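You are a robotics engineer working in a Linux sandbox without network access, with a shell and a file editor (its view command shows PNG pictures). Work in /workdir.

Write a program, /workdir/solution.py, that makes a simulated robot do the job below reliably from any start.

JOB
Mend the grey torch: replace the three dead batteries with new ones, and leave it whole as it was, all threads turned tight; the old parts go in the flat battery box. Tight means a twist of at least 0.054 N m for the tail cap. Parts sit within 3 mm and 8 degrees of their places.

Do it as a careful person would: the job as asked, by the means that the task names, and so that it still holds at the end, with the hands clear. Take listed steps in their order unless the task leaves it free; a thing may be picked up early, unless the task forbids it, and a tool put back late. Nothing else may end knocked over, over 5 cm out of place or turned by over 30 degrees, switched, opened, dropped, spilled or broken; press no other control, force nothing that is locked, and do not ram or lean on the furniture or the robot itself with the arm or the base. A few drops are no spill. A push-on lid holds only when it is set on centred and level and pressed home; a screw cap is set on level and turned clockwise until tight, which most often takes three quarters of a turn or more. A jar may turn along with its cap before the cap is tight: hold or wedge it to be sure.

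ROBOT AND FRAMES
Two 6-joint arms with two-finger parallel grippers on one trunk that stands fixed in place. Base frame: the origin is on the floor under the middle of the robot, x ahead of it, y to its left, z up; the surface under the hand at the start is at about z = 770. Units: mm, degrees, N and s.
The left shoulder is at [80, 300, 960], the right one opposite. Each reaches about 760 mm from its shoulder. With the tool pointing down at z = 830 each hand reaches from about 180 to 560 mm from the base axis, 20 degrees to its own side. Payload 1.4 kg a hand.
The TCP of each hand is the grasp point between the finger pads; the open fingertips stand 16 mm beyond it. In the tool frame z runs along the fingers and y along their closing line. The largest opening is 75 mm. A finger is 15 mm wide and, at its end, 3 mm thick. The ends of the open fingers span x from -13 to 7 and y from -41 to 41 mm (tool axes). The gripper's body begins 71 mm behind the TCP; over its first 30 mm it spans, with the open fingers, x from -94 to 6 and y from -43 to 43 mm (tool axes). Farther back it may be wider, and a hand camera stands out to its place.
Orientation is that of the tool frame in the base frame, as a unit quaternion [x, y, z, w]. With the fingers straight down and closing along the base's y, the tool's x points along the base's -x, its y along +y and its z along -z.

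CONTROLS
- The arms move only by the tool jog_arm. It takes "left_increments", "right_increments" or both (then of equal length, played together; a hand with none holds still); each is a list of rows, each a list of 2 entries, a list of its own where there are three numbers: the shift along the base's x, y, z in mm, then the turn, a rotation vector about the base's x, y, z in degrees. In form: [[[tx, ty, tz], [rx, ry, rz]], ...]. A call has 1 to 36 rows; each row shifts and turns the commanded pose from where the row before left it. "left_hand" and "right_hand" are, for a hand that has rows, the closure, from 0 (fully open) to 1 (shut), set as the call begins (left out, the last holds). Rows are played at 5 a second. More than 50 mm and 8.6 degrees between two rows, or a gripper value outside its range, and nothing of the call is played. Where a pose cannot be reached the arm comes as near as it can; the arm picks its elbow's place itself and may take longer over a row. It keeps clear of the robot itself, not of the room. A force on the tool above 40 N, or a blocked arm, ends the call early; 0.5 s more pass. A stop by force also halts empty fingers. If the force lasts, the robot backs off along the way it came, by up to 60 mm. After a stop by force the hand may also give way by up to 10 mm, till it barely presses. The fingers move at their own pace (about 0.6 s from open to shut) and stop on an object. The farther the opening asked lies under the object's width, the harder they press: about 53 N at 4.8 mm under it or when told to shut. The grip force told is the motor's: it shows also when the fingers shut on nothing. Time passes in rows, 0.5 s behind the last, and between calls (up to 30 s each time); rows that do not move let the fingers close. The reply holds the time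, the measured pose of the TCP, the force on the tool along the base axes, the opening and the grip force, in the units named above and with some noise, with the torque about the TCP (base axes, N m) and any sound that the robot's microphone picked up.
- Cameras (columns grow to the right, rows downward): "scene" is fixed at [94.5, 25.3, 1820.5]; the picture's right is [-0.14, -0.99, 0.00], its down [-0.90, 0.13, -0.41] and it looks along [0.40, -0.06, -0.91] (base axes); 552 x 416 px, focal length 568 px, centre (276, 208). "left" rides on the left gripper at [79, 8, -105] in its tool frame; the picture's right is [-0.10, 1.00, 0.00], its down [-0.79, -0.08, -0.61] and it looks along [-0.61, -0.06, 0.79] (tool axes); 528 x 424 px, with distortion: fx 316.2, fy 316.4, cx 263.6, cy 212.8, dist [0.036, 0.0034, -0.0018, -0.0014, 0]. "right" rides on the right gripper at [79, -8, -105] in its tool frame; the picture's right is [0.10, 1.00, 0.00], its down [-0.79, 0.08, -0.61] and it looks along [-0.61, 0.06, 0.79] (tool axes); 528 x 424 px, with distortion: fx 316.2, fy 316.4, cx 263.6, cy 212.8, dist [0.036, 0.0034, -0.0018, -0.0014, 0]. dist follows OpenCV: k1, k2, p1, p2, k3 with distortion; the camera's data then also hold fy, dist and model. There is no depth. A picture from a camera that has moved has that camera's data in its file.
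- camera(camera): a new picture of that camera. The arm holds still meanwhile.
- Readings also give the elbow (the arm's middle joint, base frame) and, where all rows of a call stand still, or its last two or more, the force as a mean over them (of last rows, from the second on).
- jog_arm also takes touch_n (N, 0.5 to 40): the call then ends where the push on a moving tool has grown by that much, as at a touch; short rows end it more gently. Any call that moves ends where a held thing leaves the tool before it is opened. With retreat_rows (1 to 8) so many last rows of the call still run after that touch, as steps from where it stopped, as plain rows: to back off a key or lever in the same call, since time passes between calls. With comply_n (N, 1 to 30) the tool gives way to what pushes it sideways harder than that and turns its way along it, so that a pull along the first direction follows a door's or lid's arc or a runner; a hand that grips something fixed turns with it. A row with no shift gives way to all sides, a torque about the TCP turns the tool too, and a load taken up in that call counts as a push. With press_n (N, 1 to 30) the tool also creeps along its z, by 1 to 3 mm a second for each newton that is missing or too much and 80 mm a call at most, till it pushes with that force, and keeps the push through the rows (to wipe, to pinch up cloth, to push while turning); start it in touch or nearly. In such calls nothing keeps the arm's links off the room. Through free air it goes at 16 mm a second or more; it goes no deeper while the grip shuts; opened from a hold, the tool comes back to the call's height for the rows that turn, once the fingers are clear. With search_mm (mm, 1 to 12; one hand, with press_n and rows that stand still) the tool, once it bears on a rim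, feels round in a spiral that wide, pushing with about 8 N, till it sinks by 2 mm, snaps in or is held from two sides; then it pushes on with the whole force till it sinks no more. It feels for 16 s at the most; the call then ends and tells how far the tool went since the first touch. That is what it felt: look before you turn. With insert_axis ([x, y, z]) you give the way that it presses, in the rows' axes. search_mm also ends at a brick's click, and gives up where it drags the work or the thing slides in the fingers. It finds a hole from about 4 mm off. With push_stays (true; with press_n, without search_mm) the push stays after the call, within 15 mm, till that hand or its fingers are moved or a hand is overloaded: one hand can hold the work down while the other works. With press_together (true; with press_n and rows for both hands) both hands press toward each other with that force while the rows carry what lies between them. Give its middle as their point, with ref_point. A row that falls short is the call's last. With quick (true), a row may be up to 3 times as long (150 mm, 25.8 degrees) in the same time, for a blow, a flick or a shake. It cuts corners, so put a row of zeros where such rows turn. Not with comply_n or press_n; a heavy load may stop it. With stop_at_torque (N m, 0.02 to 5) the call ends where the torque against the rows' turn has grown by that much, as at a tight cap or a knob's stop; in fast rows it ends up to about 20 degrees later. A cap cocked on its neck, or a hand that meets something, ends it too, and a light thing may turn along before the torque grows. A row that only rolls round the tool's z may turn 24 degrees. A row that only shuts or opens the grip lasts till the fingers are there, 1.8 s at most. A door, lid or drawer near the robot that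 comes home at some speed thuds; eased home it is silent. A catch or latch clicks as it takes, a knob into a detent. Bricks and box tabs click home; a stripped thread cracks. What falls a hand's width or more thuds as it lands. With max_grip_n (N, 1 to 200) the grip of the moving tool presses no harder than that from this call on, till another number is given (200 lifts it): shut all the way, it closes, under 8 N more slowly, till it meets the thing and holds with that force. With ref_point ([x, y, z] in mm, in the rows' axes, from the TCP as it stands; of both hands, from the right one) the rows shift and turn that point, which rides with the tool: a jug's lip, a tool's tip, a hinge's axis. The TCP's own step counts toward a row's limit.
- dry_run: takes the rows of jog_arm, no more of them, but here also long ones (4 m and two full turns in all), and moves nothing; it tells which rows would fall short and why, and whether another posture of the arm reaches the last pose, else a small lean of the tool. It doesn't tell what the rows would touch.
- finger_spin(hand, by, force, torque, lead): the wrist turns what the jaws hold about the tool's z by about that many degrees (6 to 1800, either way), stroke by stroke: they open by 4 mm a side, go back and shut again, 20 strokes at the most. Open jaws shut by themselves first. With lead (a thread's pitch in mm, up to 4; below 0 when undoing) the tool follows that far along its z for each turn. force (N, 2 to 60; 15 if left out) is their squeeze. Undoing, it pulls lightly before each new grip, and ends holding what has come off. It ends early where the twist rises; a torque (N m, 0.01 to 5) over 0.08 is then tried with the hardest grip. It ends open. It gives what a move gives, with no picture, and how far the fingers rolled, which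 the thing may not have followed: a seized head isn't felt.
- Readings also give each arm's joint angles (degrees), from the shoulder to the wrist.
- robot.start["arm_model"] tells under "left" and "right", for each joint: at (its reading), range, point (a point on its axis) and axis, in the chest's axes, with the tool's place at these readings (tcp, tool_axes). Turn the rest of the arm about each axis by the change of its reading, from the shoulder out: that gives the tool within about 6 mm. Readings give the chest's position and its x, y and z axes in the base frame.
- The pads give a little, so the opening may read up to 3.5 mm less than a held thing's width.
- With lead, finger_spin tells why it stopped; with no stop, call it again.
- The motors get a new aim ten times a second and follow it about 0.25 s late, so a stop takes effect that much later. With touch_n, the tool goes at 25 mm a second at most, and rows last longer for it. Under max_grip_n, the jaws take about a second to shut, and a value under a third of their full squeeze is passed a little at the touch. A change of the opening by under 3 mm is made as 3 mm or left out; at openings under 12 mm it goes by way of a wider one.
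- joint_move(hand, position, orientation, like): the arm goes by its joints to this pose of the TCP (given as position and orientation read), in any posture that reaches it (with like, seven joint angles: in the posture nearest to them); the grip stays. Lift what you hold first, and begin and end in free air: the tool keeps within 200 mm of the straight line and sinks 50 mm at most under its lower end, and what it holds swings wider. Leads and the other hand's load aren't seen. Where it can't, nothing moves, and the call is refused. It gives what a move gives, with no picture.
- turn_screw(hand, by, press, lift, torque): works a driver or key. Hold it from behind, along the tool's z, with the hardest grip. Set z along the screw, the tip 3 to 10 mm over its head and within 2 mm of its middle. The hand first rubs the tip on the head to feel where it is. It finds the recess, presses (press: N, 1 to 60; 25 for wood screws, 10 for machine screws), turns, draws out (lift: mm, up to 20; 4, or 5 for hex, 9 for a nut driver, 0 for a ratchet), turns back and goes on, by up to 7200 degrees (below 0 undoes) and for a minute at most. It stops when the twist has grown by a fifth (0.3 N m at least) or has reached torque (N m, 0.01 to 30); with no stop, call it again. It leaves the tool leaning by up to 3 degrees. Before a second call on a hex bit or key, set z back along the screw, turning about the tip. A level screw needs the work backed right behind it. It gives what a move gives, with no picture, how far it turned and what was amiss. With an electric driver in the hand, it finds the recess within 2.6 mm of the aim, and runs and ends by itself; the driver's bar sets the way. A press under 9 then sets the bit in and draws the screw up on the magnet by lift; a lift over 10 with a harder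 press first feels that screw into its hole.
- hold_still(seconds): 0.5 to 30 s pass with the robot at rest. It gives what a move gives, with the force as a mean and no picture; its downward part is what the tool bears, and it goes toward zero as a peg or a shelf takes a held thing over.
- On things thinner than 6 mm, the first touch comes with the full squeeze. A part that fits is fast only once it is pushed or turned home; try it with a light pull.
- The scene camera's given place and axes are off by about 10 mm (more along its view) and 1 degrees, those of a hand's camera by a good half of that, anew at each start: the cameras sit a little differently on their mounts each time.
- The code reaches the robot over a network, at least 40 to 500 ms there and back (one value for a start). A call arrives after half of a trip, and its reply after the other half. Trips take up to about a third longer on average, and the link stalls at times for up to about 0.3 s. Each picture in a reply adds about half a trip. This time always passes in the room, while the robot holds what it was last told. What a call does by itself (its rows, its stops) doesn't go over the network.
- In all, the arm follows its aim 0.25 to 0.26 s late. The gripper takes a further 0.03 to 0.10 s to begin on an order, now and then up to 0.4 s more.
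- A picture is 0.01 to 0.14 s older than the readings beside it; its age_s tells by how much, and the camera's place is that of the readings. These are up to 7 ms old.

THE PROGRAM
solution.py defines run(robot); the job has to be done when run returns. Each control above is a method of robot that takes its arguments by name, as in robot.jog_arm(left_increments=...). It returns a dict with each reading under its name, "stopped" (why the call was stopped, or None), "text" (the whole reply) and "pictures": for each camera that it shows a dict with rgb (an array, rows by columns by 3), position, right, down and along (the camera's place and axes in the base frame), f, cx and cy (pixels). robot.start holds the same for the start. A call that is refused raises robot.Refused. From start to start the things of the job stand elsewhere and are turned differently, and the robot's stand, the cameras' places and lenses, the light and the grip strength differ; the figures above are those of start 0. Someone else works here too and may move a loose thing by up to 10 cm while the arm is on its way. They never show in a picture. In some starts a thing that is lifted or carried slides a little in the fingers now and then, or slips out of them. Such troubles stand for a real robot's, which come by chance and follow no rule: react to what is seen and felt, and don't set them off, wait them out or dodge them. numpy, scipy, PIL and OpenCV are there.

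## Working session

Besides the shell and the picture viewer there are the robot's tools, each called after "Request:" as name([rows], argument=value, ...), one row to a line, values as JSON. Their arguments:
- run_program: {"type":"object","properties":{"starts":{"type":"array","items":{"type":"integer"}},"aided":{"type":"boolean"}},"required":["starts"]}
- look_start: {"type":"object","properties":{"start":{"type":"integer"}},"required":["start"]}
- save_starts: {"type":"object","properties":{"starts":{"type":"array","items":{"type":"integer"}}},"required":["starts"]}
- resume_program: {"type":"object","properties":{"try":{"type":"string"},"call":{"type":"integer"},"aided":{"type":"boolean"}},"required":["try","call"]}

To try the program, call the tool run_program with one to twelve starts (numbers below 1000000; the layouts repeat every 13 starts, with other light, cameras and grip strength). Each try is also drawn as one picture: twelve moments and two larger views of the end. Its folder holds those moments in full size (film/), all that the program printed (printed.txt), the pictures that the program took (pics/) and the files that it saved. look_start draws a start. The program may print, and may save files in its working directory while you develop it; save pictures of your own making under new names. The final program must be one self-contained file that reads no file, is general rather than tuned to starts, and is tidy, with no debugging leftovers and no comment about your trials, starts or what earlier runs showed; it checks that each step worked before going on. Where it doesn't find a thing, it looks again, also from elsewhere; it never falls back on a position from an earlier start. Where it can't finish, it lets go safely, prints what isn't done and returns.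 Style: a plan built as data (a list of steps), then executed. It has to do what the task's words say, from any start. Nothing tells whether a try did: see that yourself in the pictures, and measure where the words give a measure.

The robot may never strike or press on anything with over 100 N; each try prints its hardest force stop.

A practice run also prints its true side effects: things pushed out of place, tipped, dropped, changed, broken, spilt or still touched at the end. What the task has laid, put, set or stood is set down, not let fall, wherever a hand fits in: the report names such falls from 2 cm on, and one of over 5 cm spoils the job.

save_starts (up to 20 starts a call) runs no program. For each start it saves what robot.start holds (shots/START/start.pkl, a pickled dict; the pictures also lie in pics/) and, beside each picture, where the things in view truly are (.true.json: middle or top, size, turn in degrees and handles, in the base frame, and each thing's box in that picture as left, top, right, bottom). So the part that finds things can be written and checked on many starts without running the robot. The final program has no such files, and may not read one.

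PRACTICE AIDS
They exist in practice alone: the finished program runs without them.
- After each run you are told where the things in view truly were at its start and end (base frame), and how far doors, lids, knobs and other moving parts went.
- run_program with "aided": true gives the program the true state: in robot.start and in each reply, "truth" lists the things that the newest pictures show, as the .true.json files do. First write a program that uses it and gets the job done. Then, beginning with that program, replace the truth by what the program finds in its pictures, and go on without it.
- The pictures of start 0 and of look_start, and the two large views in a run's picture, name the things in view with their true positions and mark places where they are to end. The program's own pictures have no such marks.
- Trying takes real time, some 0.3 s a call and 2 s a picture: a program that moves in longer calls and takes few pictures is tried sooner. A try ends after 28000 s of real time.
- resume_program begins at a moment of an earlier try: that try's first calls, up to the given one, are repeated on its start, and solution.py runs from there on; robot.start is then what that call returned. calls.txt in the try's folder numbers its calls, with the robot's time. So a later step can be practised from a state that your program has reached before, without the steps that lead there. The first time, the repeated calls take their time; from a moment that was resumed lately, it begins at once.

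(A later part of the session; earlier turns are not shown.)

```bash
cd /workdir && cat src/10_geometry.py src/20_arm.py
```

```text
"""Replace the three cells of the grey torch.

Units are mm, degrees and N. A pose is a 4 x 4 matrix in the base frame unless it is
said otherwise; most helpers also take stacks of them. The job is the list of steps made by make_plan(), near the end.
"""
import itertools

import cv2
import numpy as np
import scipy.sparse as sparse
from scipy.ndimage import gaussian_filter1d
from scipy.optimize import least_squares, minimize
from scipy.spatial.transform import Rotation

TABLE_Z = 770.0
EX, EY, EZ = np.eye(3)


class Trouble(Exception):
    """A step did not work out."""


class Lost(Trouble):
    """A thing is not where it should be."""

    def __init__(self, thing):
        super().__init__(f"the {thing.name} is not where it should be")
        self.thing = thing


class OutOfReach(Trouble):
    """No posture serves."""


# ---------------------------------------------------------------- geometry

def norm(v):
    return np.linalg.norm(v, axis=-1)


def unit(v):
    v = np.asarray(v, float)
    return v / (norm(v)[..., None] + 1e-12)


def turn(vector):
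    """Rotation matrix of a rotation vector."""
    vector = np.asarray(vector, float)
    return Rotation.from_rotvec(vector.reshape(-1, 3), True).as_matrix().reshape(*vector.shape, 3)


def angle(a, b):
    return np.degrees(np.arccos(np.clip((unit(a) * unit(b)).sum(-1), -1, 1)))


def heading(azimuth, elevation=0.0):
    az, el = np.radians(np.broadcast_arrays(azimuth, elevation))
    return np.stack([np.cos(az) * np.cos(el), np.sin(az) * np.cos(el), np.sin(el)], -1)


def azimuth(v):
    return np.degrees(np.arctan2(v[..., 1], v[..., 0]))


def wrap(degrees, period=360):
    return (degrees + period / 2) % period - period / 2


def pose(place=(0, 0, 0), axes=np.eye(3)):
    many = np.broadcast_shapes(np.shape(place)[:-1], np.shape(axes)[:-2])
    result = np.tile(np.eye(4), many + (1, 1))
    result[..., :3, :3], result[..., :3, 3] = axes, place
    return result


def frame(place, z, x):
    """Pose with the given z axis, and its x axis as near to x as may be."""
    z, y = np.broadcast_arrays(unit(z), unit(np.cross(z, x)))
    return pose(place, np.stack([np.cross(y, z), y, z], -1))


def spin(vector):
    return pose(axes=turn(vector))


def inv(a):
    return np.linalg.inv(a)


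def carry(a, points):
    """Points given in the frame a, expressed in the frame that a is given in."""
    if a.ndim == 2:
        return np.asarray(points, float) @ a[:3, :3].T + a[:3, 3]
    if np.ndim(points) == 1:
        return a[..., :3, :3] @ points + a[..., :3, 3]
    return points @ a[..., :3, :3].swapaxes(-1, -2) + a[..., None, :3, 3]


def back(a, distance):
    """A pose drawn back along its own z."""
    return a @ pose(np.multiply.outer(distance, -EZ))


def gap(a, b):
    """Shift and rotation vector that lead from pose b to pose a."""
    rotation = Rotation.from_matrix(a[:3, :3] @ b[:3, :3].T)
    return np.r_[a[:3, 3] - b[:3, 3], rotation.as_rotvec(degrees=True)]


def moved(a, step):
    """Pose a after a shift, or a shift and a rotation vector."""
    step = np.r_[step, 0, 0, 0]
    return pose(a[:3, 3] + step[:3], turn(step[3:6]) @ a[:3, :3])


def grid(*ranges):
    return np.array(list(itertools.product(*ranges)), float)


def place_balls(a, balls):
    """Like carry, for balls given as x, y, z and radius."""
    centres = carry(a, balls[:, :3])
    return np.concatenate([centres, balls[:, 3:] + 0 * centres[..., :1]], -1)


def ball_gap(some, others):
    """The least distance between two sets of balls."""
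    a, b = some[..., :3], others[..., :3].swapaxes(-1, -2)
    squares = (a * a).sum(-1, keepdims=True) + (b * b).sum(-2, keepdims=True) - 2 * a @ b
    return (np.sqrt(np.abs(squares)) - some[..., 3:] - others[..., None, :, 3]).min((-1, -2))


# ---------------------------------------------------------------- the arms

JOINTS = [0, 1, 3, 4, 5, 6]                                # the third entry is no real joint
BAND = np.array([0.22, 0.2, 0.32, 0.42, 0.52, 0.5])         # lead that overcomes friction,
DRAG = np.array([0, 0.085, 0.09, 0.45, 0.3, 0])             # and more of it per N m of weight
WRIST = np.array([0, 0, 0, 1, 1, 1])
SUBSETS = grid(*[(0, 1)] * 6)[1:]
BACKLASH = np.array([0.165, 0.05, 0.02, 0.02, 0.06, 0.05])
FLEX = np.array([0, 0.043, 0.033, 0.29, 0.89, 0])          # degrees per N m of weight
STIFFNESS = np.radians([80, 80, 80, 10, 10, 10])           # N m per degree
TIP = 16.0                                                 # from the TCP to the fingertips
WRIST_CENTRE = np.array([-44.0, 0, -166.2])                 # in the tool frame
STILL = [[0.0, 0.0, 0.0], [0.0, 0.0, 0.0]]
# Balls (x, y, z, radius) in the tool frame that fill the hand, and one finger at no opening.
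HAND_BALLS = np.vstack([grid([-76, -44, -12], [-26, 26], [-89], [23]),
                        grid([-88, 0], [-38, 0, 38], [-77], [10]),
                        [[-44, 0, -125, 38], [-44, 0, -166, 45], [86, 0, -114, 38],
                         [35, 0, -115, 22]]])
FINGER_BALLS = np.array([[2, 1.5, 12.5, 3.5], [-5, 1.5, 12.5, 3.5], [2, 2.5, 3, 4], [-12, 2.5, 3, 4],
                         [1, 3.5, -8, 5], [-21, 3, -8, 5], [-1, 5, -21, 7], [-31, 4, -21, 7],
                         [-3, 9, -39, 11], [-43, 7, -39, 10], [-6, 12, -58, 14], [-58, 9, -58, 12]])


class Arm:
    """Kinematics, calibration and friction-aware motion of one arm."""

    def __init__(self, call, start, side):
        self.call, self.side, self.other = call, side, None
        self.sign = 1 if side == "left" else -1
        model, chest = start["arm_model"][side], np.array(start["chest position"])
        self.zero = np.array(model["at"])[JOINTS]
        self.limits = np.array(model["range"])[JOINTS].T
        self.pivots = np.array(model["point"])[JOINTS] + chest
        self.axes = unit(np.array(model["axis"])[JOINTS])
        self.twists = np.zeros((6, 4, 4))
        self.twists[:, :3, :3] = np.cross(np.eye(3), self.axes[:, None])
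        self.twists[:, :3, 3] = np.cross(self.pivots, self.axes)
        self.tool = frame(model["tcp"] + chest, model["tool_axes"][2], model["tool_axes"][0])
        self.base = np.eye(4)              # from the readings' frame to the true one
        self.offset = np.zeros(6)          # true joint angles less the read ones
        self.roughness = np.ones(6)        # the friction band's width, against the usual one
        self.bias = np.zeros(6)            # the middle of that band
        self.lash = np.zeros(6)            # the side on which the gears bear, -1 to 1
        self.q = np.array(start[side + "_joint angles"])[JOINTS]
        self.read(start)
        self.command = self.first_q = self.q
        self.read_mount = inv(self.forward(self.q)) @ camera_pose(start["pictures"][side])
        self.mount = self.read_mount
        self.ground = np.zeros(3, np.float32)      # the table top's tone in this camera
        self.load = None                           # the thing in the fingers

    # -- kinematics

    def links(self, q):
        """How each link has moved from the model's pose; q may hold many postures."""
        change = np.radians(np.asarray(q) - self.zero)[..., None, None]
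        links = (np.eye(4) + np.sin(change) * self.twists
                 + (1 - np.cos(change)) * (self.twists @ self.twists))
        total = self.base
        for joint in range(6):
            total = links[..., joint, :, :] = total @ links[..., joint, :, :]
        return links

    def forward(self, q):
        return self.links(q)[..., 5, :, :] @ self.tool

    def skeleton(self, q):
        """The tool's pose, and each joint's pivot and axis."""
        links = self.links(q)
        pivots, axes = (np.einsum("...nij,nj->...ni", links[..., :3, :3], vectors)
                        for vectors in (self.pivots, self.axes))
        return links[..., 5, :, :] @ self.tool, pivots + links[..., :3, 3], axes

    def jacobian(self, q):
        tool, pivots, axes = self.skeleton(q)
        return tool, np.vstack([np.radians(np.cross(axes, tool[:3, 3] - pivots)).T, axes.T])

    def weight(self, q):
        """Rough torque of the arm's own weight on each joint."""
        tool, pivots, axes = self.skeleton(q)
        centres = np.vstack([(pivots[:-1] + pivots[1:]) / 2, carry(tool, [-44, 0, -100])])
        loads = -np.array([0, 15, 10, 4.4, 3.9, 6.9])[:, None] * EZ / 1000
        return np.array([np.cross(centres[j:] - pivots[j], loads[j:]).sum(0) @ axes[j]
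                         for j in range(6)])

    def adjust(self, offset, seat):
        """Take joint offsets and the base's misplacement. The readings are zeroed on the
        TCP in the first pose, so there the wrist's offsets only turn the tool."""
        self.offset, self.base = offset.copy(), np.eye(4)
        wrist = gap(self.forward(self.first_q), self.forward(self.first_q + offset * WRIST))
        foot = pose(self.pivots[0])
        self.base = moved(moved(foot, wrist[:3]), seat) @ inv(foot)

    def error(self, q, lash):
        return self.offset + FLEX * self.weight(q) - BACKLASH * lash

    @property
    def at(self):
        """The true pose of the tool."""
        return self.forward(self.true_q)

    @property
    def true_q(self):
        return self.q + self.error(self.q, self.lash)

    def rough_inverse(self, goal):
        """Closed form for a yaw joint, three pitch joints and two wrist axes that meet.
        Places in the arm's plane are complex numbers: height + i * radius."""
        tool, pivots, _ = self.skeleton(np.zeros(6))
        tool, goal = inv(self.base) @ tool, inv(self.base) @ goal
        pivots = np.vstack([carry(inv(self.base), pivots[:4]), carry(tool, WRIST_CENTRE)])
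        shoulder, upper, fore, last = np.diff(pivots[:, 2] + 1j * pivots[:, 0])
        x, y, z = np.moveaxis(carry(goal, WRIST_CENTRE) - pivots[0], -1, 0)
        yaw = np.arctan2(y, x)
        r = turn(np.degrees(-yaw)[..., None] * EZ) @ goal[..., :3, :3] @ tool[:3, :3].T
        pitch = np.arctan2(-self.sign * r[..., 0, 1], -self.sign * r[..., 2, 1])
        roll = np.arctan2(-self.sign * r[..., 1, 0], self.sign * r[..., 1, 2])
        span = z + 1j * np.hypot(x, y) - shoulder - last * np.exp(1j * pitch)
        bend = (abs(span) ** 2 - abs(upper) ** 2 - abs(fore) ** 2) / abs(2 * upper * fore)
        elbow = np.where(abs(bend) < 1, np.arccos(np.clip(bend, -1, 1)), 1 - bend)
        elbow = elbow - np.angle(fore / upper)
        lift = np.angle(span / (upper + fore * np.exp(1j * elbow)))
        return wrap(np.degrees(np.stack([-self.sign * yaw, lift, elbow, pitch - lift - elbow,
                                         np.arccos(np.clip(r[..., 1, 1], -1, 1)), roll], -1)))

    def inverse(self, goal):
        """The joint angles that give a pose, or each of many."""
        q = self.rough_inverse(goal)
        return q + np.clip(q - self.rough_inverse(self.forward(q)), -1, 1)

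    def margin(self, q):
        """How far the nearest joint is from its end, or the elbow from being stretched."""
        read = q - self.offset
        return np.minimum(np.minimum(read - self.limits[0], self.limits[1] - read).min(-1),
                          q[..., 2] - 25)

    def solve(self, goal):
        q = self.inverse(goal)
        if np.min(self.margin(q)) < -3:
            raise Trouble(f"the {self.side} hand cannot reach that far")
        return q

    def balls(self, q, width, load):
        """Balls that fill the arm and hand, and those of the fingers with their load."""
        tool, pivots, _ = self.skeleton(q)
        forearm = np.linspace(pivots[..., 2, :], pivots[..., 3, :], 6, axis=-2)
        finger = FINGER_BALLS + [0, width / 2, 0, 0]
        tips = np.vstack([finger, finger * [1, -1, 1, 1]])
        if load is not None:
            tips = np.vstack([tips, place_balls(load.grip, load.shape.balls)])
        return (np.concatenate([np.insert(forearm, 3, 42, -1), place_balls(tool, HAND_BALLS)], -2),
                place_balls(tool, tips))

    # -- readings and motion

    def read(self, reply):
        """Take in a reply; the finer position reading sharpens the joint angles."""
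        q = np.array(reply[self.side + "_joint angles"])[JOINTS]
        tool, jacobian = self.jacobian(q)
        shift, miss = jacobian[:3], carry(self.base, reply[self.side + "_position"]) - tool[:3, 3]
        q = q + shift.T @ np.linalg.solve(shift @ shift.T + 4 * np.eye(3), miss)
        self.lash = np.clip(self.lash + (q - self.q) / np.maximum(BACKLASH, 0.1), -1, 1)
        self.q = q
        self.width = reply[self.side + "_grip_width"]
        self.force = np.array(reply[self.side + "_wrist_force"])
        self.moment = np.array(reply[self.side + "_moment"])

    def rows(self, commands):
        """The rows that lead through joint commands."""
        rows, last = [], self.forward(self.command)
        for command in commands:
            self.command = np.clip(command, self.limits[0] + 1, self.limits[1] - 1)
            tool = self.forward(self.command)
            step, last = gap(tool, last), tool
            parts = int(max(norm(step[:3]) / 45, norm(step[3:]) / 8.4)) + 1
            rows += [(step.reshape(2, 3) @ self.base[:3, :3] / parts).tolist()] * parts
        return rows

    def play(self, commands, rest=1, others=(), **options):
        """Run through joint commands; others are commands for the other arm meanwhile."""
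        rows = {self: self.rows(commands)}
        if len(others):
            rows[self.other] = self.other.rows(others)
        count = max(map(len, rows.values())) + rest
        for first in range(0, count, 36):
            for arm in rows:
                padded = rows[arm] + [STILL] * (count - len(rows[arm]))
                options[arm.side + "_increments"] = padded[first:first + 36]
            reply = self.call("jog_arm", **options)
            if reply["stopped"] or "out of reach" in reply["text"]:
                for arm in rows:
                    arm.command = arm.q
                raise Trouble(reply["stopped"] or f"the {self.side} hand fell short")

    def strain(self, force, point):
        """The lead of the joints' commands with which the tool exerts a force at a point."""
        tool, jacobian = self.jacobian(self.true_q)
        moment = np.cross(point - tool[:3, 3], force) / 1000
        return jacobian.T @ np.r_[np.degrees(force) / 1000, moment] / STIFFNESS

    def band(self, q):
        return self.roughness * (BAND + DRAG * np.abs(self.weight(q)))

    def leading(self, path):
        """Commands for a run through true joint angles: each joint is led by its friction."""
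        commands, last, lean = [], self.true_q, np.zeros(6)
        for q in path:
            band = self.band(q)
            lean = np.clip(lean + 4 * (q - last) / band, -1, 1)
            self.bias = self.bias * np.exp(-norm(q - last) / 100)
            commands.append(q - self.error(q, self.lash) + self.bias + band * lean)
            last = q
        return commands

    def follow(self, path, rest=1):
        self.play(self.leading(path), rest)

    def learn(self, before):
        """Correct the friction band from how the joints have come to rest in free air."""
        lag, motion, band = self.command - self.q - self.bias, self.q - before, self.band(self.q)
        slid = np.abs(motion) > 0.12
        way = np.sign(np.where(slid, motion, lag))
        surprise = (lag - way * band) * np.where(slid, lag * way > 0, np.abs(lag) > band)
        self.bias = np.clip(self.bias + 0.45 * surprise, -1.5, 1.5)
        self.roughness = np.clip(self.roughness + 0.08 * way * surprise / band, 0.6, 1.6)

    def line(self, goal, pace=25.0):
        """True joint angles along the straight way to a pose, pace mm apart."""
        step = gap(goal, self.at)
        count = int(max(norm(step[:3]) / pace, norm(step[3:]) / min(7.5, pace))) + 1
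        shares = np.arange(1, count + 1) / count
        return list(self.solve(np.array([moved(self.at, step * share) for share in shares])))

    def swing(self, goal_q, start=None):
        """True joint angles along the straight way in joint space."""
        q = self.true_q if start is None else start
        count = int(norm((goal_q - q) * [1.3, 1.3, 1.3, 1, 1, 1]) / 7) + 1
        return list(np.linspace(q, goal_q, count + 1)[1:])

    def settle(self, goal, within, tries=10):
        """Creep up on a pose. Joints land a little at random, so few are moved at a time."""
        slack = max(1.3, within)
        scale = np.repeat([1 / within, 1 / slack], 3)
        for count in range(tries):
            tool, jacobian = self.jacobian(self.true_q)
            miss, jacobian = gap(goal, tool) * scale, jacobian * scale[:, None]
            if norm(miss.reshape(2, 3)).max() < 1 + (count / 8) ** 2:
                return
            used = jacobian * SUBSETS[:, None]
            steps = np.linalg.solve(used.transpose(0, 2, 1) @ used + 0.02 / slack ** 2 * np.eye(6),
                                    (miss @ used)[..., None])[..., 0] * SUBSETS
            scatter = 0.1 ** 2 * (used ** 2).sum((1, 2))
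            step = steps[(norm(miss - steps @ jacobian.T) ** 2 + scatter).argmin()]
            before = self.q
            self.play([self.q + self.bias + step + np.sign(step) * (self.band(self.q) - 0.08)])
            self.learn(before)
        print("  unsettled", TAP.n, gap(goal, self.at))  #D

    def go(self, goal, within=None, pace=25.0):
        self.follow(self.line(goal, pace), rest=2)
        if within:
            self.settle(goal, within)

    def jaws(self, width, force=200):
        """Open the fingers to a width, or shut them with a force. Returns the opening."""
        self.play([], 2, max_grip_n=force, **{self.side + "_hand": 1 - width / 75})
        return self.width

    def look(self):
        picture = self.call("camera", camera=self.side)["pictures"][self.side]
        return View(picture, self)
```

```bash
cd /workdir && cat src/70_job.py
```

```text
# ---------------------------------------------------------------- the steps of the job

STROKE = 160                               # degrees by which one grip turns the cap
ON_CAP = back(BY_CAP.grip(0), MOUTH)       # the torch's pose in the hand that turns its cap
WORK_SIDE = heading(0, 25)                 # where the slot in work faces, in the right tool
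TIPPING = -44                              # degrees by which the torch is tilted to empty it
# By how much the carrier stands out of the torch when it can be gripped, and when it is clear.
HALF_OUT, CLEAR = 31, 58
# The way of a new cell into its seat: it dips its plus end in, slides up to the contact and
# levels onto the spring.
SEATING = [pose([out, 0, along], turn(-dip * EY)) for out, along, dip
           in ((22, -2.5, 14), (8, -2.5, 14), (8, 3, 14), (2, 3, 0))]


def standing_out(torch, distance):
    """The pose of a carrier that stands out of the torch's mouth."""
    return back(torch, CARRIER_END - MOUTH - distance)


def off_slot(carrier, tool):
    """A cost for coming at the carrier other than straight at a slot."""
    return (wrap(azimuth(-(inv(carrier) @ tool)[:, :3, 2]), 120) / 10) ** 2


class Job(Body):
    """The right hand holds the work, and the left one works on it."""

    def __init__(self, robot):
        super().__init__(robot)
        left, right = self.arms
        self.torch = Thing("torch", TORCH_SHAPE, olive, right, BY_BARREL)
        self.cap = Thing("tail cap", CAP_SHAPE, olive, left, BY_CAP)
        self.paints = ["red"] * 3              # of the cells in the carrier's slots
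        self.carrier = Thing("carrier", carrier_shape(self.paints), bright_red, left, BY_WAIST)
        self.dead = [Thing("dead cell", DEAD_SHAPE, bright_red, right, ASLANT) for _ in SLOTS]
        self.fresh = [Thing("new cell", RACKED_SHAPE, white, left, BY_MIDDLE) for _ in SLOTS]
        self.seats = [twirl(slot) @ pose(SEAT * EX) for slot in SLOTS]
        self.torch_place = None

    def take_stock(self):
        self.map_room()
        views = self.scan(self.right, [420, -60]) + self.scan(self.left, [380, 220])
        self.room.find_stand(views)
        if not self.spot(self.torch, views):
            raise Trouble("the torch is not in sight")
        fits = [self.fit_resting(self.fresh[0], pose(hole), views[3:], 3)
                for hole in carry(self.room.stand, grid([-45, 0, 45], [-18, 18], [6]))]
        print("  cells", [(w[:3, 3].round(), round(float(s), 2)) for w, s in fits])  #D
        fits = sorted(fits, key=lambda fit: -fit[1])[:3]
        for cell, (where, _) in zip(self.fresh, sorted(fits, key=lambda fit: fit[0][1, 3])):
            cell.place = where
        self.things = [self.torch, *self.fresh]

    def take_torch(self):
        self.pick(self.left, self.torch, BY_TAIL)
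        self.torch_place = self.torch.place
        self.hand_over(self.torch, BY_BARREL)

    def present_tail(self):
        """Hold the torch so that the left hand can turn about its axis. Returns that hand's
        pose as a function of its turn."""
        turns = grid([0, -0.5, -0.25, 0.25, 0.5]) * STROKE
        swivel, _ = self.meet(self.torch, lambda where, swivel, _: aim(where, ON_CAP, swivel + turns),
                              "turn the cap", slope=(30, 70))
        return lambda turned=0: aim(self.torch.at, ON_CAP, swivel + turned)

    def roll(self, hand_pose, start, end):
        turns = np.linspace(start, end, int(abs(end - start) / 7) + 2)[1:]
        self.left.follow(self.left.solve(hand_pose(turns)), 2)

    def comes_free(self, forces):
        """Pull the left hand straight back from the work, harder and harder, till it gives."""
        def distance():
            return carry(inv(left.at), work.at[:3, 3])[2]

        left, work, commands = self.left, self.right.load, [arm.command for arm in self.arms]
        before = distance()
        for force in forces:
            self.press(-force * left.at[:3, 2], carry(left.at, TIP * EZ))
            print("  pull", TAP.n, force, round(distance() - before, 1), left.width)  #D
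            if distance() - before > 7 + force / 2:
                self.relax()
                left.go(back(left.at, 25), pace=8)
                return True
        left.play(commands[:1], 2, commands[1:])
        return False

    def unscrew_cap(self):
        left, hand_pose = self.left, self.present_tail()
        left.jaws(BY_CAP.opening)
        self.close_in(left, self.torch, lambda: hand_pose(-STROKE / 2), 0.8, (55, 20))
        for _ in range(14):
            self.grip(left, self.cap, BY_CAP)
            self.roll(hand_pose, -STROKE / 2, STROKE / 2)
            if self.comes_free([5]):
                break
            left.jaws(BY_CAP.opening)
            self.roll(hand_pose, STROKE / 2, -STROKE / 2)
            self.measure(self.torch, [left.look()])
            left.settle(hand_pose(-STROKE / 2), 1)
        else:
            raise Trouble("the tail cap does not come off")
        self.torch.shape, self.torch.spills = BODY_SHAPE, True
        self.cap.place = left.at @ BY_CAP.grip(0)
        self.cap.pass_to(left)
        self.things.append(self.cap)
        left.go(back(left.at, 30), pace=8)

    def park_cap(self):
        self.put_down(self.left, lambda where: -where[:, 1, 3] / 200)

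    def take_out_carrier(self):
        """Let the carrier slide half out, against the left hand's shut fingers, and take it."""
        def waist(where, swivel, out):
            return aim(standing_out(where, out), BY_WAIST.grip(0), swivel)

        left, torch, carrier = self.left, self.torch, self.carrier
        self.hold(self.right, torch, BY_BARREL)
        swivel, _ = self.meet(
            torch, lambda where, swivel, _: [waist(where, swivel, out) for out in (CLEAR, HALF_OUT)],
            "take out the carrier", slope=(3, 6), tilts=(0, TIPPING))
        left.jaws(BY_WAIST.opening)
        self.close_in(left, torch, lambda: waist(torch.at, swivel, CLEAR), 1)
        left.jaws(6)
        self.tilt_together(torch.at, TIPPING)
        left.jaws(BY_WAIST.opening)
        self.measure(torch, [left.look()])
        left.go(waist(torch.at, swivel, HALF_OUT), 1, pace=6)
        left.look()  #D
        self.grip(left, carrier, BY_WAIST)
        carrier.place, carrier.phases = left.at @ BY_WAIST.grip(0), range(0, 120, 20)
        carrier.pass_to(left)
        self.things.append(carrier)
        left.go(waist(torch.at, swivel, CLEAR + 15), pace=4)
        torch.spills = False
        self.check_grip(left)

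    # -- the cells

    def present_slot(self, paint):
        """Hold the carrier by its ends, with a slot that has such a cell to the work side."""
        def askew(grip):
            return np.array([angle((grip @ self.seats[slot])[..., :3, 0], WORK_SIDE)
                             for slot in slots])

        def cost(where, tool):
            return (askew(inv(tool) @ where).min(0) / 15) ** 2

        slots = [slot for slot, each in enumerate(self.paints) if each == paint]
        for _ in range(4):
            self.hold(self.right, self.carrier, BY_ENDS, cost)
            print("  askew", askew(self.carrier.grip))  #D
            if askew(self.carrier.grip).min() < 30:
                return slots[askew(self.carrier.grip).argmin()]
            self.hold(self.left, self.carrier, BY_WAIST, off_slot)
        raise Trouble("the carrier does not turn the right way")

    def note_slot(self, slot, paint):
        self.paints[slot] = paint
        self.carrier.shape = carrier_shape(self.paints)

    def slot_down(self, slot):
        return lambda where, _: 8 * np.maximum(0.3 - (where @ self.seats[slot])[:, 2, 0], 0)

    def push(self, force):
        """Press the left fingertips straight ahead, against the work."""
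        self.press(force * self.left.at[:3, 2], carry(self.left.at, TIP * EZ))

    def pull_cell(self, cell):
        def poses(where, _, share):
            return [where @ seat @ inv(facing(FROM_SLOT.grip(share)))]

        left, carrier, slot = self.left, self.carrier, self.present_slot("red")
        seat = self.seats[slot]
        choice = self.meet(carrier, poses, "pull a cell", self.slot_down(slot))
        left.jaws(FROM_SLOT.opening + 12)
        view = self.close_in(left, carrier, lambda: back(poses(carrier.at, *choice)[0], 9), 1, (45, 0))
        if plus_end(carrier.at @ seat, view) < 0:
            self.seats[slot] = seat @ END_OVER_END
        left.jaws(FROM_SLOT.opening)
        left.go(poses(carrier.at, *choice)[0], 1, pace=3)
        self.right.look()  #D
        self.push(4)
        self.grip(left, cell, FROM_SLOT)
        self.right.look()  #D
        grip = inv(left.at) @ carrier.at @ self.seats[slot]
        if not self.comes_free((7, 10, 13, 16, 20, 25)):
            raise Trouble("a dead cell sticks in the carrier")
        cell.place = left.at @ grip
        cell.pass_to(left)
        self.note_slot(slot, None)
        self.things.append(cell)
        self.check_grip(left)
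        self.put_down(left)

    def fetch_cell(self, cell):
        self.pick(self.left, cell, BY_TOP)
        cell.shape = FRESH_SHAPE
        self.put_down(self.left)

    def seat_cell(self, cell):
        def poses(where, *_):
            return [where @ self.seats[slot] @ stage @ inv(facing(cell.grip)) for stage in SEATING]

        left, carrier, slot = self.left, self.carrier, self.present_slot(None)
        self.hold(left, cell, BY_MIDDLE)
        self.check_grip(left)
        self.meet(carrier, poses, "put in a cell", self.slot_down(slot))
        self.close_in(left, carrier, lambda: poses(carrier.at)[0], 2, (35, 0))
        self.measure_both()
        mark("before seating")  #D
        for tool, within in zip(poses(carrier.at), (1.5, 1, 1.5, None)):
            left.go(tool, within, pace=3)
            self.right.look()  #D
        self.push(10)
        self.right.look()  #D
        self.relax()
        cell.pass_to(None)
        left.jaws(FROM_SLOT.opening)
        left.go(back(left.at, 14), pace=5)
        self.things.remove(cell)
        self.note_slot(slot, "white")
        self.press_home(slot)

    def press_home(self, slot):
        left, carrier = self.left, self.carrier
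        self.measure(carrier, [left.look()])
        left.jaws(4)
        seat = carrier.at @ self.seats[slot]
        goal = frame(carry(seat, [TIP + 4.5, 0, -5]), -seat[:3, 0], left.at[:3, 0])
        left.settle(back(goal, 6), 1.2)
        left.go(goal, 1.5, pace=3)
        for force in 10, 20:
            self.push(force)
            show(left), show(self.right), self.right.look()  #D
        self.relax()
        left.go(back(left.at, 40), pace=8)
        view = self.right.look()
        self.measure(carrier, [view])
        seat = carrier.at @ self.seats[slot]
        where, _ = fit_shape(FRESH_SHAPE, back(seat, -1.5), [2, 0.2, 1, 0.2, 5, 0], [view], seat)
        print("  seated", carry(inv(seat) @ where, [-20 * EZ, 20 * EZ]).ravel(), _)  #D
```

```bash
cd /workdir && cat src/55_things.py src/60_robot.py src/62_motion.py
```

```text
# ---------------------------------------------------------------- the things of the job

class Thing:
    """A loose part. Its z axis points to the torch's tail, or to a cell's plus end.

    likeness tells how to spot it. It is always set down so that the arm taker can lift it
    again with the grasp usual."""

    def __init__(self, name, shape, likeness, taker, usual):
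        self.name, self.shape, self.likeness = name, shape, likeness
        self.taker, self.usual = taker, usual
        self.place = None                  # its pose, while it rests
        self.holder = self.grasp = None    # the arm that holds it, and how
        self.grip = None                   # its pose in that arm's tool
        self.phases = [0]                  # turns about its axis that it may have made unseen
        self.spills = False                # whether its z axis must never point down

    @property
    def at(self):
        return self.place if self.holder is None else self.holder.at @ self.grip

    def seen_at(self, where):
        self.place = where
        if self.holder is not None:
            self.grip = inv(self.holder.at) @ where

    def pass_to(self, arm):
        """Note that an arm, or none, holds it from now on. Fingers centre and square it."""
        where = self.at
        if self.holder is not None:
            self.holder.load = None
        self.holder = arm
        if arm is not None:
            arm.load = self
        self.seen_at(where)
        if arm is not None:
            axis = self.grip[:3, 2]
            squared = axis * (EY if abs(axis[1]) > 0.7 else 1 - EY)
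            self.grip = frame(self.grip[:3, 3] * (1 - EY), squared, self.grip[:3, 0])


class Grasp:
    """A way to hold a round thing, at any turn about its axis.

    The point of the axis at the height along lies depth beyond the TCP. At a pitch of 0 the
    axis points along the tool's x, and at 90 to the wrist; pitches holds the ranges allowed."""

    def __init__(self, along, depth, pitches, opening, width, force, within=0.8):
        self.along, self.depth, self.pitches = along, depth, np.array(pitches, float)
        self.opening, self.width, self.force, self.within = opening, width, force, within

    def pitch(self, share):
        index, rest = np.divmod(np.minimum(share, 0.999) * len(self.pitches), 1)
        low, high = self.pitches[np.int_(index)].T
        return low + rest * (high - low)

    def grip(self, share):
        """The thing's pose in the tool; share (0 to 1) picks one of the pitches."""
        return back(frame([-0.4, 0, self.depth], heading(0, -self.pitch(share)), EY), self.along)


class EndGrasp(Grasp):
    """A grasp with a finger on each end."""

    def grip(self, share):
        return frame([-1.5, 0, self.depth], heading(self.pitch(share)), EZ)


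def twirl(degrees):
    return spin(np.multiply.outer(degrees, EZ))


def placed(x, y, z, bearing, elevation):
    """A round thing's pose, given by its place and the heading of its axis."""
    place = np.stack(np.broadcast_arrays(x, y, z), -1)
    return frame(place, heading(bearing, elevation), heading(bearing + 90))


def aim(where, grip, swivel):
    """The tool's pose for a grip on a round thing. The swivel about the thing's axis is
    counted from where the fingers point down or, at an upright thing, ahead."""
    around = frame(where[..., :3, 3], where[..., :3, 2],
                   np.where(np.abs(where[..., 2:3, 2]) > 0.95, EX, -EZ))
    return around @ twirl(swivel - azimuth(grip[..., 2, :3] + 0.2 * grip[..., 0, :3])) @ inv(grip)


def facing(grip):
    """The same grip on a round thing, but with its x axis toward the wrist."""
    return frame(grip[..., :3, 3], grip[..., :3, 2], -EZ)


def raised(a, height):
    return pose(height * EZ) @ a


END_OVER_END = spin(180 * EX)
BY_TAIL = Grasp(43, 0, [(40, 95)], 56, 27.5, 45, within=1)
BY_BARREL = Grasp(6, 6, [(0, 0)], 50, 27.5, 50, within=1)
BY_CAP = Grasp(3.5, TIP, [(90, 90)], 46, 27.5, 30)
BY_ENDS = EndGrasp(0, 7, [(90, 90), (-90, -90)], 72, 52.8, 45)
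BY_WAIST = Grasp(7, 9, [(180, 180)], 42, 20.5, 35, within=1)
BY_TOP = Grasp(8, 13.5, [(35, 45), (138, 145)], 28, 9.4, 30)
BY_MIDDLE = Grasp(0, 14, [(0, 0), (180, 180)], 24, 9.2, 35)
ASLANT = Grasp(0, 13.5, [(15, 30)], 24, 9.4, 30)
FROM_SLOT = Grasp(0, 15, [(0, 0), (180, 180)], 15, 8.6, 200)


# ---------------------------------------------------------------- the robot as a whole

HOME = np.array([-4.0, 3, 108, 69, 90, -4])
# Joint angles, the same for either arm, from which the camera sees the middle of the table.
SURVEY = [[55, 5, 80, 75, 105, -5], [0, 10, 110, 55, 45, -95], [5, -20, 85, 65, 80, -60],
          [50, 15, 100, 40, 115, -95], [45, 0, 145, -25, 105, -105], [50, -5, 130, 10, 125, 15],
          [55, 15, 100, 35, 125, 45], [50, 5, 105, 35, 115, 70], [60, 10, 90, 60, 130, 35],
          [55, 15, 90, 60, 125, 70], [40, 25, 70, 75, 100, 75], [0, 15, 75, 80, 50, 50],
          [5, 5, 135, -20, 45, 70], [0, 20, 80, 75, 55, 15]]
GAZE = frame([79, 0, -105], heading(180, 65), EX)           # a line of sight past the fingers
UNFIT = 100
FOUND = 0.3                                                # edges this strong show a thing


def shortfall(value, least, ample):
    """A cost that is nil for an ample value, and makes one under the least unfit."""
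    lack = np.maximum(ample - value, 0) / (ample - least)
    return np.where(lack > 1, UNFIT + lack, 3 * lack ** 2)


def no_cost(*_):
    return 0


class Body:
    """Both arms, and the link to the robot."""

    def __init__(self, robot):
        self.robot = robot
        self.arms = [Arm(self.call, robot.start, side) for side in ("left", "right")]
        self.left, self.right = self.arms
        self.left.other, self.right.other = self.right, self.left
        self.survey, self.room, self.things = [], None, []

    def call(self, name, **options):
        reply = getattr(self.robot, name)(**options)
        if "left_position" in reply:
            for arm in self.arms:
                arm.read(reply)
        return reply

    def calibrate(self):
        """Find how the cameras sit on the hands and by how much the joints read wrong."""
        self.survey = []
        for arm in self.arms:
            arm.go(arm.forward(HOME))
            arm.go(frame([400, 320 * arm.sign, 1060], heading(0, -12), -EZ))
            views = []
            for width in (25, 75):
                arm.jaws(width)
                views.append(arm.look())
            arm.mount, misfit = fit_mount(arm, views)
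            print(arm.side, "mount", gap(arm.mount, arm.read_mount), misfit)  #D
            arm.follow(arm.swing(HOME), 0)
            for q in SURVEY:
                arm.follow(arm.swing(q), 4)
                self.survey.append(arm.look())
            arm.follow(arm.swing(HOME))
        misfit = fit_offsets(self.arms, self.survey)
        print("offsets", self.left.offset, self.right.offset, misfit)  #D

    def map_room(self):
        patch = grid(range(330, 460, 6), range(-20, 200, 6), [TABLE_Z])
        for arm in self.arms:
            views = [view for view in self.survey if view.side == arm.side]
            tones = consensus([view.values(view.tone, patch) for view in views])
            tones = tones[np.argsort(tones.sum(1))]
            arm.ground = np.median(tones[len(tones) // 6:len(tones) * 2 // 3], 0)
            for view in views:
                view.ground = arm.ground
        self.room = Room(self.survey)

    # -- keeping clear

    def clearance(self, postures, width=None, touched=None):
        """The room left around arms in the given postures, many at once. With touched, a list
        of things that are worked on, the fingers may meet those, the table and each other."""
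        balls = [arm.balls(q, arm.width if width is None or arm.load else width, arm.load)
                 for arm, q in postures.items()]
        resting = [place_balls(thing.at, thing.shape.balls) for thing in self.things
                   if thing.holder is None and thing not in (touched or [])]
        gaps = []
        for (body, tips), q in zip(balls, postures.values()):
            for part in (body, tips) if np.ndim(q) > 1 else ():
                gaps.append((self.room.distance(part[..., :3]) - part[..., 3]).min(-1))
                gaps += [ball_gap(part, np.vstack(resting))] if resting else []
                if part is body or touched is None:
                    gaps.append((part[..., 2] - part[..., 3]).min(-1) - self.room.top)
        if len(balls) == 2:
            pairs = list(itertools.product(*balls))
            gaps += [ball_gap(*pair) for pair in (pairs if touched is None else pairs[:3])]
        return np.min(gaps, 0)

    def choose(self, ranges, lay_out, width, touched, what):
        """The values within ranges that suit best.

        lay_out(*values) gives, for many values at once, a cost and a list of moments, each
        a dict of tool poses by arm. All moments have to be in reach and clear."""
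        def rate(values):
            cost, moments = lay_out(*values.T)
            moments = [{arm: arm.inverse(tool) for arm, tool in each.items()} for each in moments]
            margin = np.min([arm.margin(q) for each in moments for arm, q in each.items()], 0)
            way = sum(norm(q - arm.q) for arm, q in moments[0].items())
            cost = cost + shortfall(margin, 3, 14) + way / 300
            total = np.full(len(values), np.inf)
            for batch in np.array_split(np.argsort(cost), len(values) // 100):
                if cost[batch[0]] < np.sort(total)[9]:
                    room = np.min([self.clearance({arm: q[batch] for arm, q in each.items()},
                                                  width, touched) for each in moments], 0)
                    total[batch] = cost[batch] + shortfall(room, 1, 16)
            return total

        low, high = np.array(ranges, float).T
        random = np.random.default_rng(0)
        values = random.uniform(low, high, (min(200 * 3 ** len(ranges), 12000), len(ranges)))
        for scatter in (0.08, 0.05, 0.025, 0.012, 0):
            total = rate(values)
            best = values[np.argsort(total)[:10]]
            nearby = best + scatter * (high - low) * random.normal(size=(40,) + best.shape)
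            values = np.clip(np.vstack([best, *nearby]), low, high)
        print("  choose", what, best[0], round(total.min(), 2))  #D
        globals()["WHY"] = lambda v=best[0]: explain(self, lay_out, v, width, touched)  #D
        if total.min() >= UNFIT:
            WHY()  #D
            raise OutOfReach(f"there is no room or reach to {what}")
        return best[0]

    def travel(self, arm, goal):
        """Go to a pose through free air, by way of other postures where need be."""
        def route(*stops):
            stops = [start, *stops, end]
            return np.array([q for a, b in zip(stops, stops[1:]) for q in [a] + arm.swing(b, a)])

        def mouth_up(path):
            tools = arm.forward(path)
            axes = (tools @ arm.load.grip)[:, :3, 2]
            lifts = np.maximum(angle(axes, EZ) - 86, 0)[:, None] * unit(np.cross(axes, EZ))
            return arm.inverse(pose(tools[:, :3, 3], turn(lifts) @ tools[:, :3, :3]))

        def slack(path):
            path = np.linspace(path[:-1], path[1:], 3, axis=1).reshape(-1, 6)
            room = self.clearance({arm: path, arm.other: arm.other.true_q})
            way = np.r_[0, np.cumsum(norm(np.diff(path, axis=0)))]
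            needed = np.minimum(room[0] + 0.7 * way, room[-1] + 0.7 * (way[-1] - way))
            return min((room + 2 - np.minimum(needed, 22)).min(), arm.margin(path).min() + 3)

        start, end = arm.true_q, arm.solve(goal)
        random = np.random.default_rng(0)
        escapes = [[arm.inverse(moved(back(tool, away), rise * EZ))
                    for away, rise in grid([0, 40], [0, 40, 90])] for tool in (arm.at, goal)]
        paths = [route()] + [route(*stops) for stops in itertools.product(*escapes)]
        for _ in range(300):
            middle = random.dirichlet([1, 1, 1]) @ [start, end, HOME] + random.normal(0, 14, 6)
            paths.append(route(random.choice(escapes[0]), middle, random.choice(escapes[1])))
        paths.sort(key=len)
        if arm.load is not None and arm.load.spills:
            paths = map(mouth_up, paths)
        path = next((path for path in paths if slack(path) > 0), None)
        if path is None:
            raise Trouble(f"the {arm.side} hand finds no free way")
        arm.follow(path[1:], 3)

    def make_way(self, arm, *goals):
        """Take an arm out of the way of the other one, which is to take the given poses."""
        def gaps(q):
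            mine = np.concatenate(arm.balls(q, arm.width, arm.load), -2)
            return ball_gap(mine, np.concatenate(busy, -2).reshape(-1, 4))

        busy = arm.other.balls(arm.other.inverse(np.array(goals)), 50, arm.other.load)
        if gaps(arm.true_q) > 45:
            return
        if arm.load is None:
            return self.travel(arm, arm.forward(HOME))

        def aside(x, y, z, yaw):
            return pose(np.stack([x, y, z], -1), turn(np.multiply.outer(yaw, EZ)) @ arm.at[:3, :3])

        def lay_out(*values):
            tool = aside(*values)
            return (shortfall(gaps(arm.inverse(tool)), 45, 60) + self.room.peril(tool[:, :3, 3])
                    + norm(tool[:, :3, 3] - arm.at[:3, 3]) / 200), [{arm: tool}]

        self.travel(arm, aside(*self.choose([(200, 480), (-350, 350), (850, 980), (-60, 60)],
                                            lay_out, None, None, "make way")))

    def tilt_together(self, about, degrees):
        """Turn both hands as one, so that the z axis of the pose about rises, and back again."""
        left, right = self.arms
        middle, start, relative = pose(about[:3, 3]), right.at, inv(right.at) @ left.at
        for share in 0.33, 0.67, 1, 0.67, 0.33, 0:
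            tilt = spin(share * degrees * unit(np.cross(about[:3, 2], EZ)))
            goal = middle @ tilt @ inv(middle) @ start
            path = right.line(goal, 4)
            left.play(left.leading(left.solve(right.forward(path) @ relative)), 2,
                      right.leading(path))
            print("  tilt", TAP.n, gap(inv(right.at) @ left.at, relative))  #D
            left.settle(right.at @ relative, 2.5)

    def press(self, force, point, rows=3):
        """Have the left hand push on what the right one holds, and that one push back."""
        left, right = (np.linspace(arm.command, arm.q + arm.bias
                                   + arm.strain(arm.sign * force, point), rows + 1)[1:]
                       for arm in self.arms)
        self.left.play(left, 2, right)

    def relax(self):
        self.press(np.zeros(3), np.zeros(3), 1)
```

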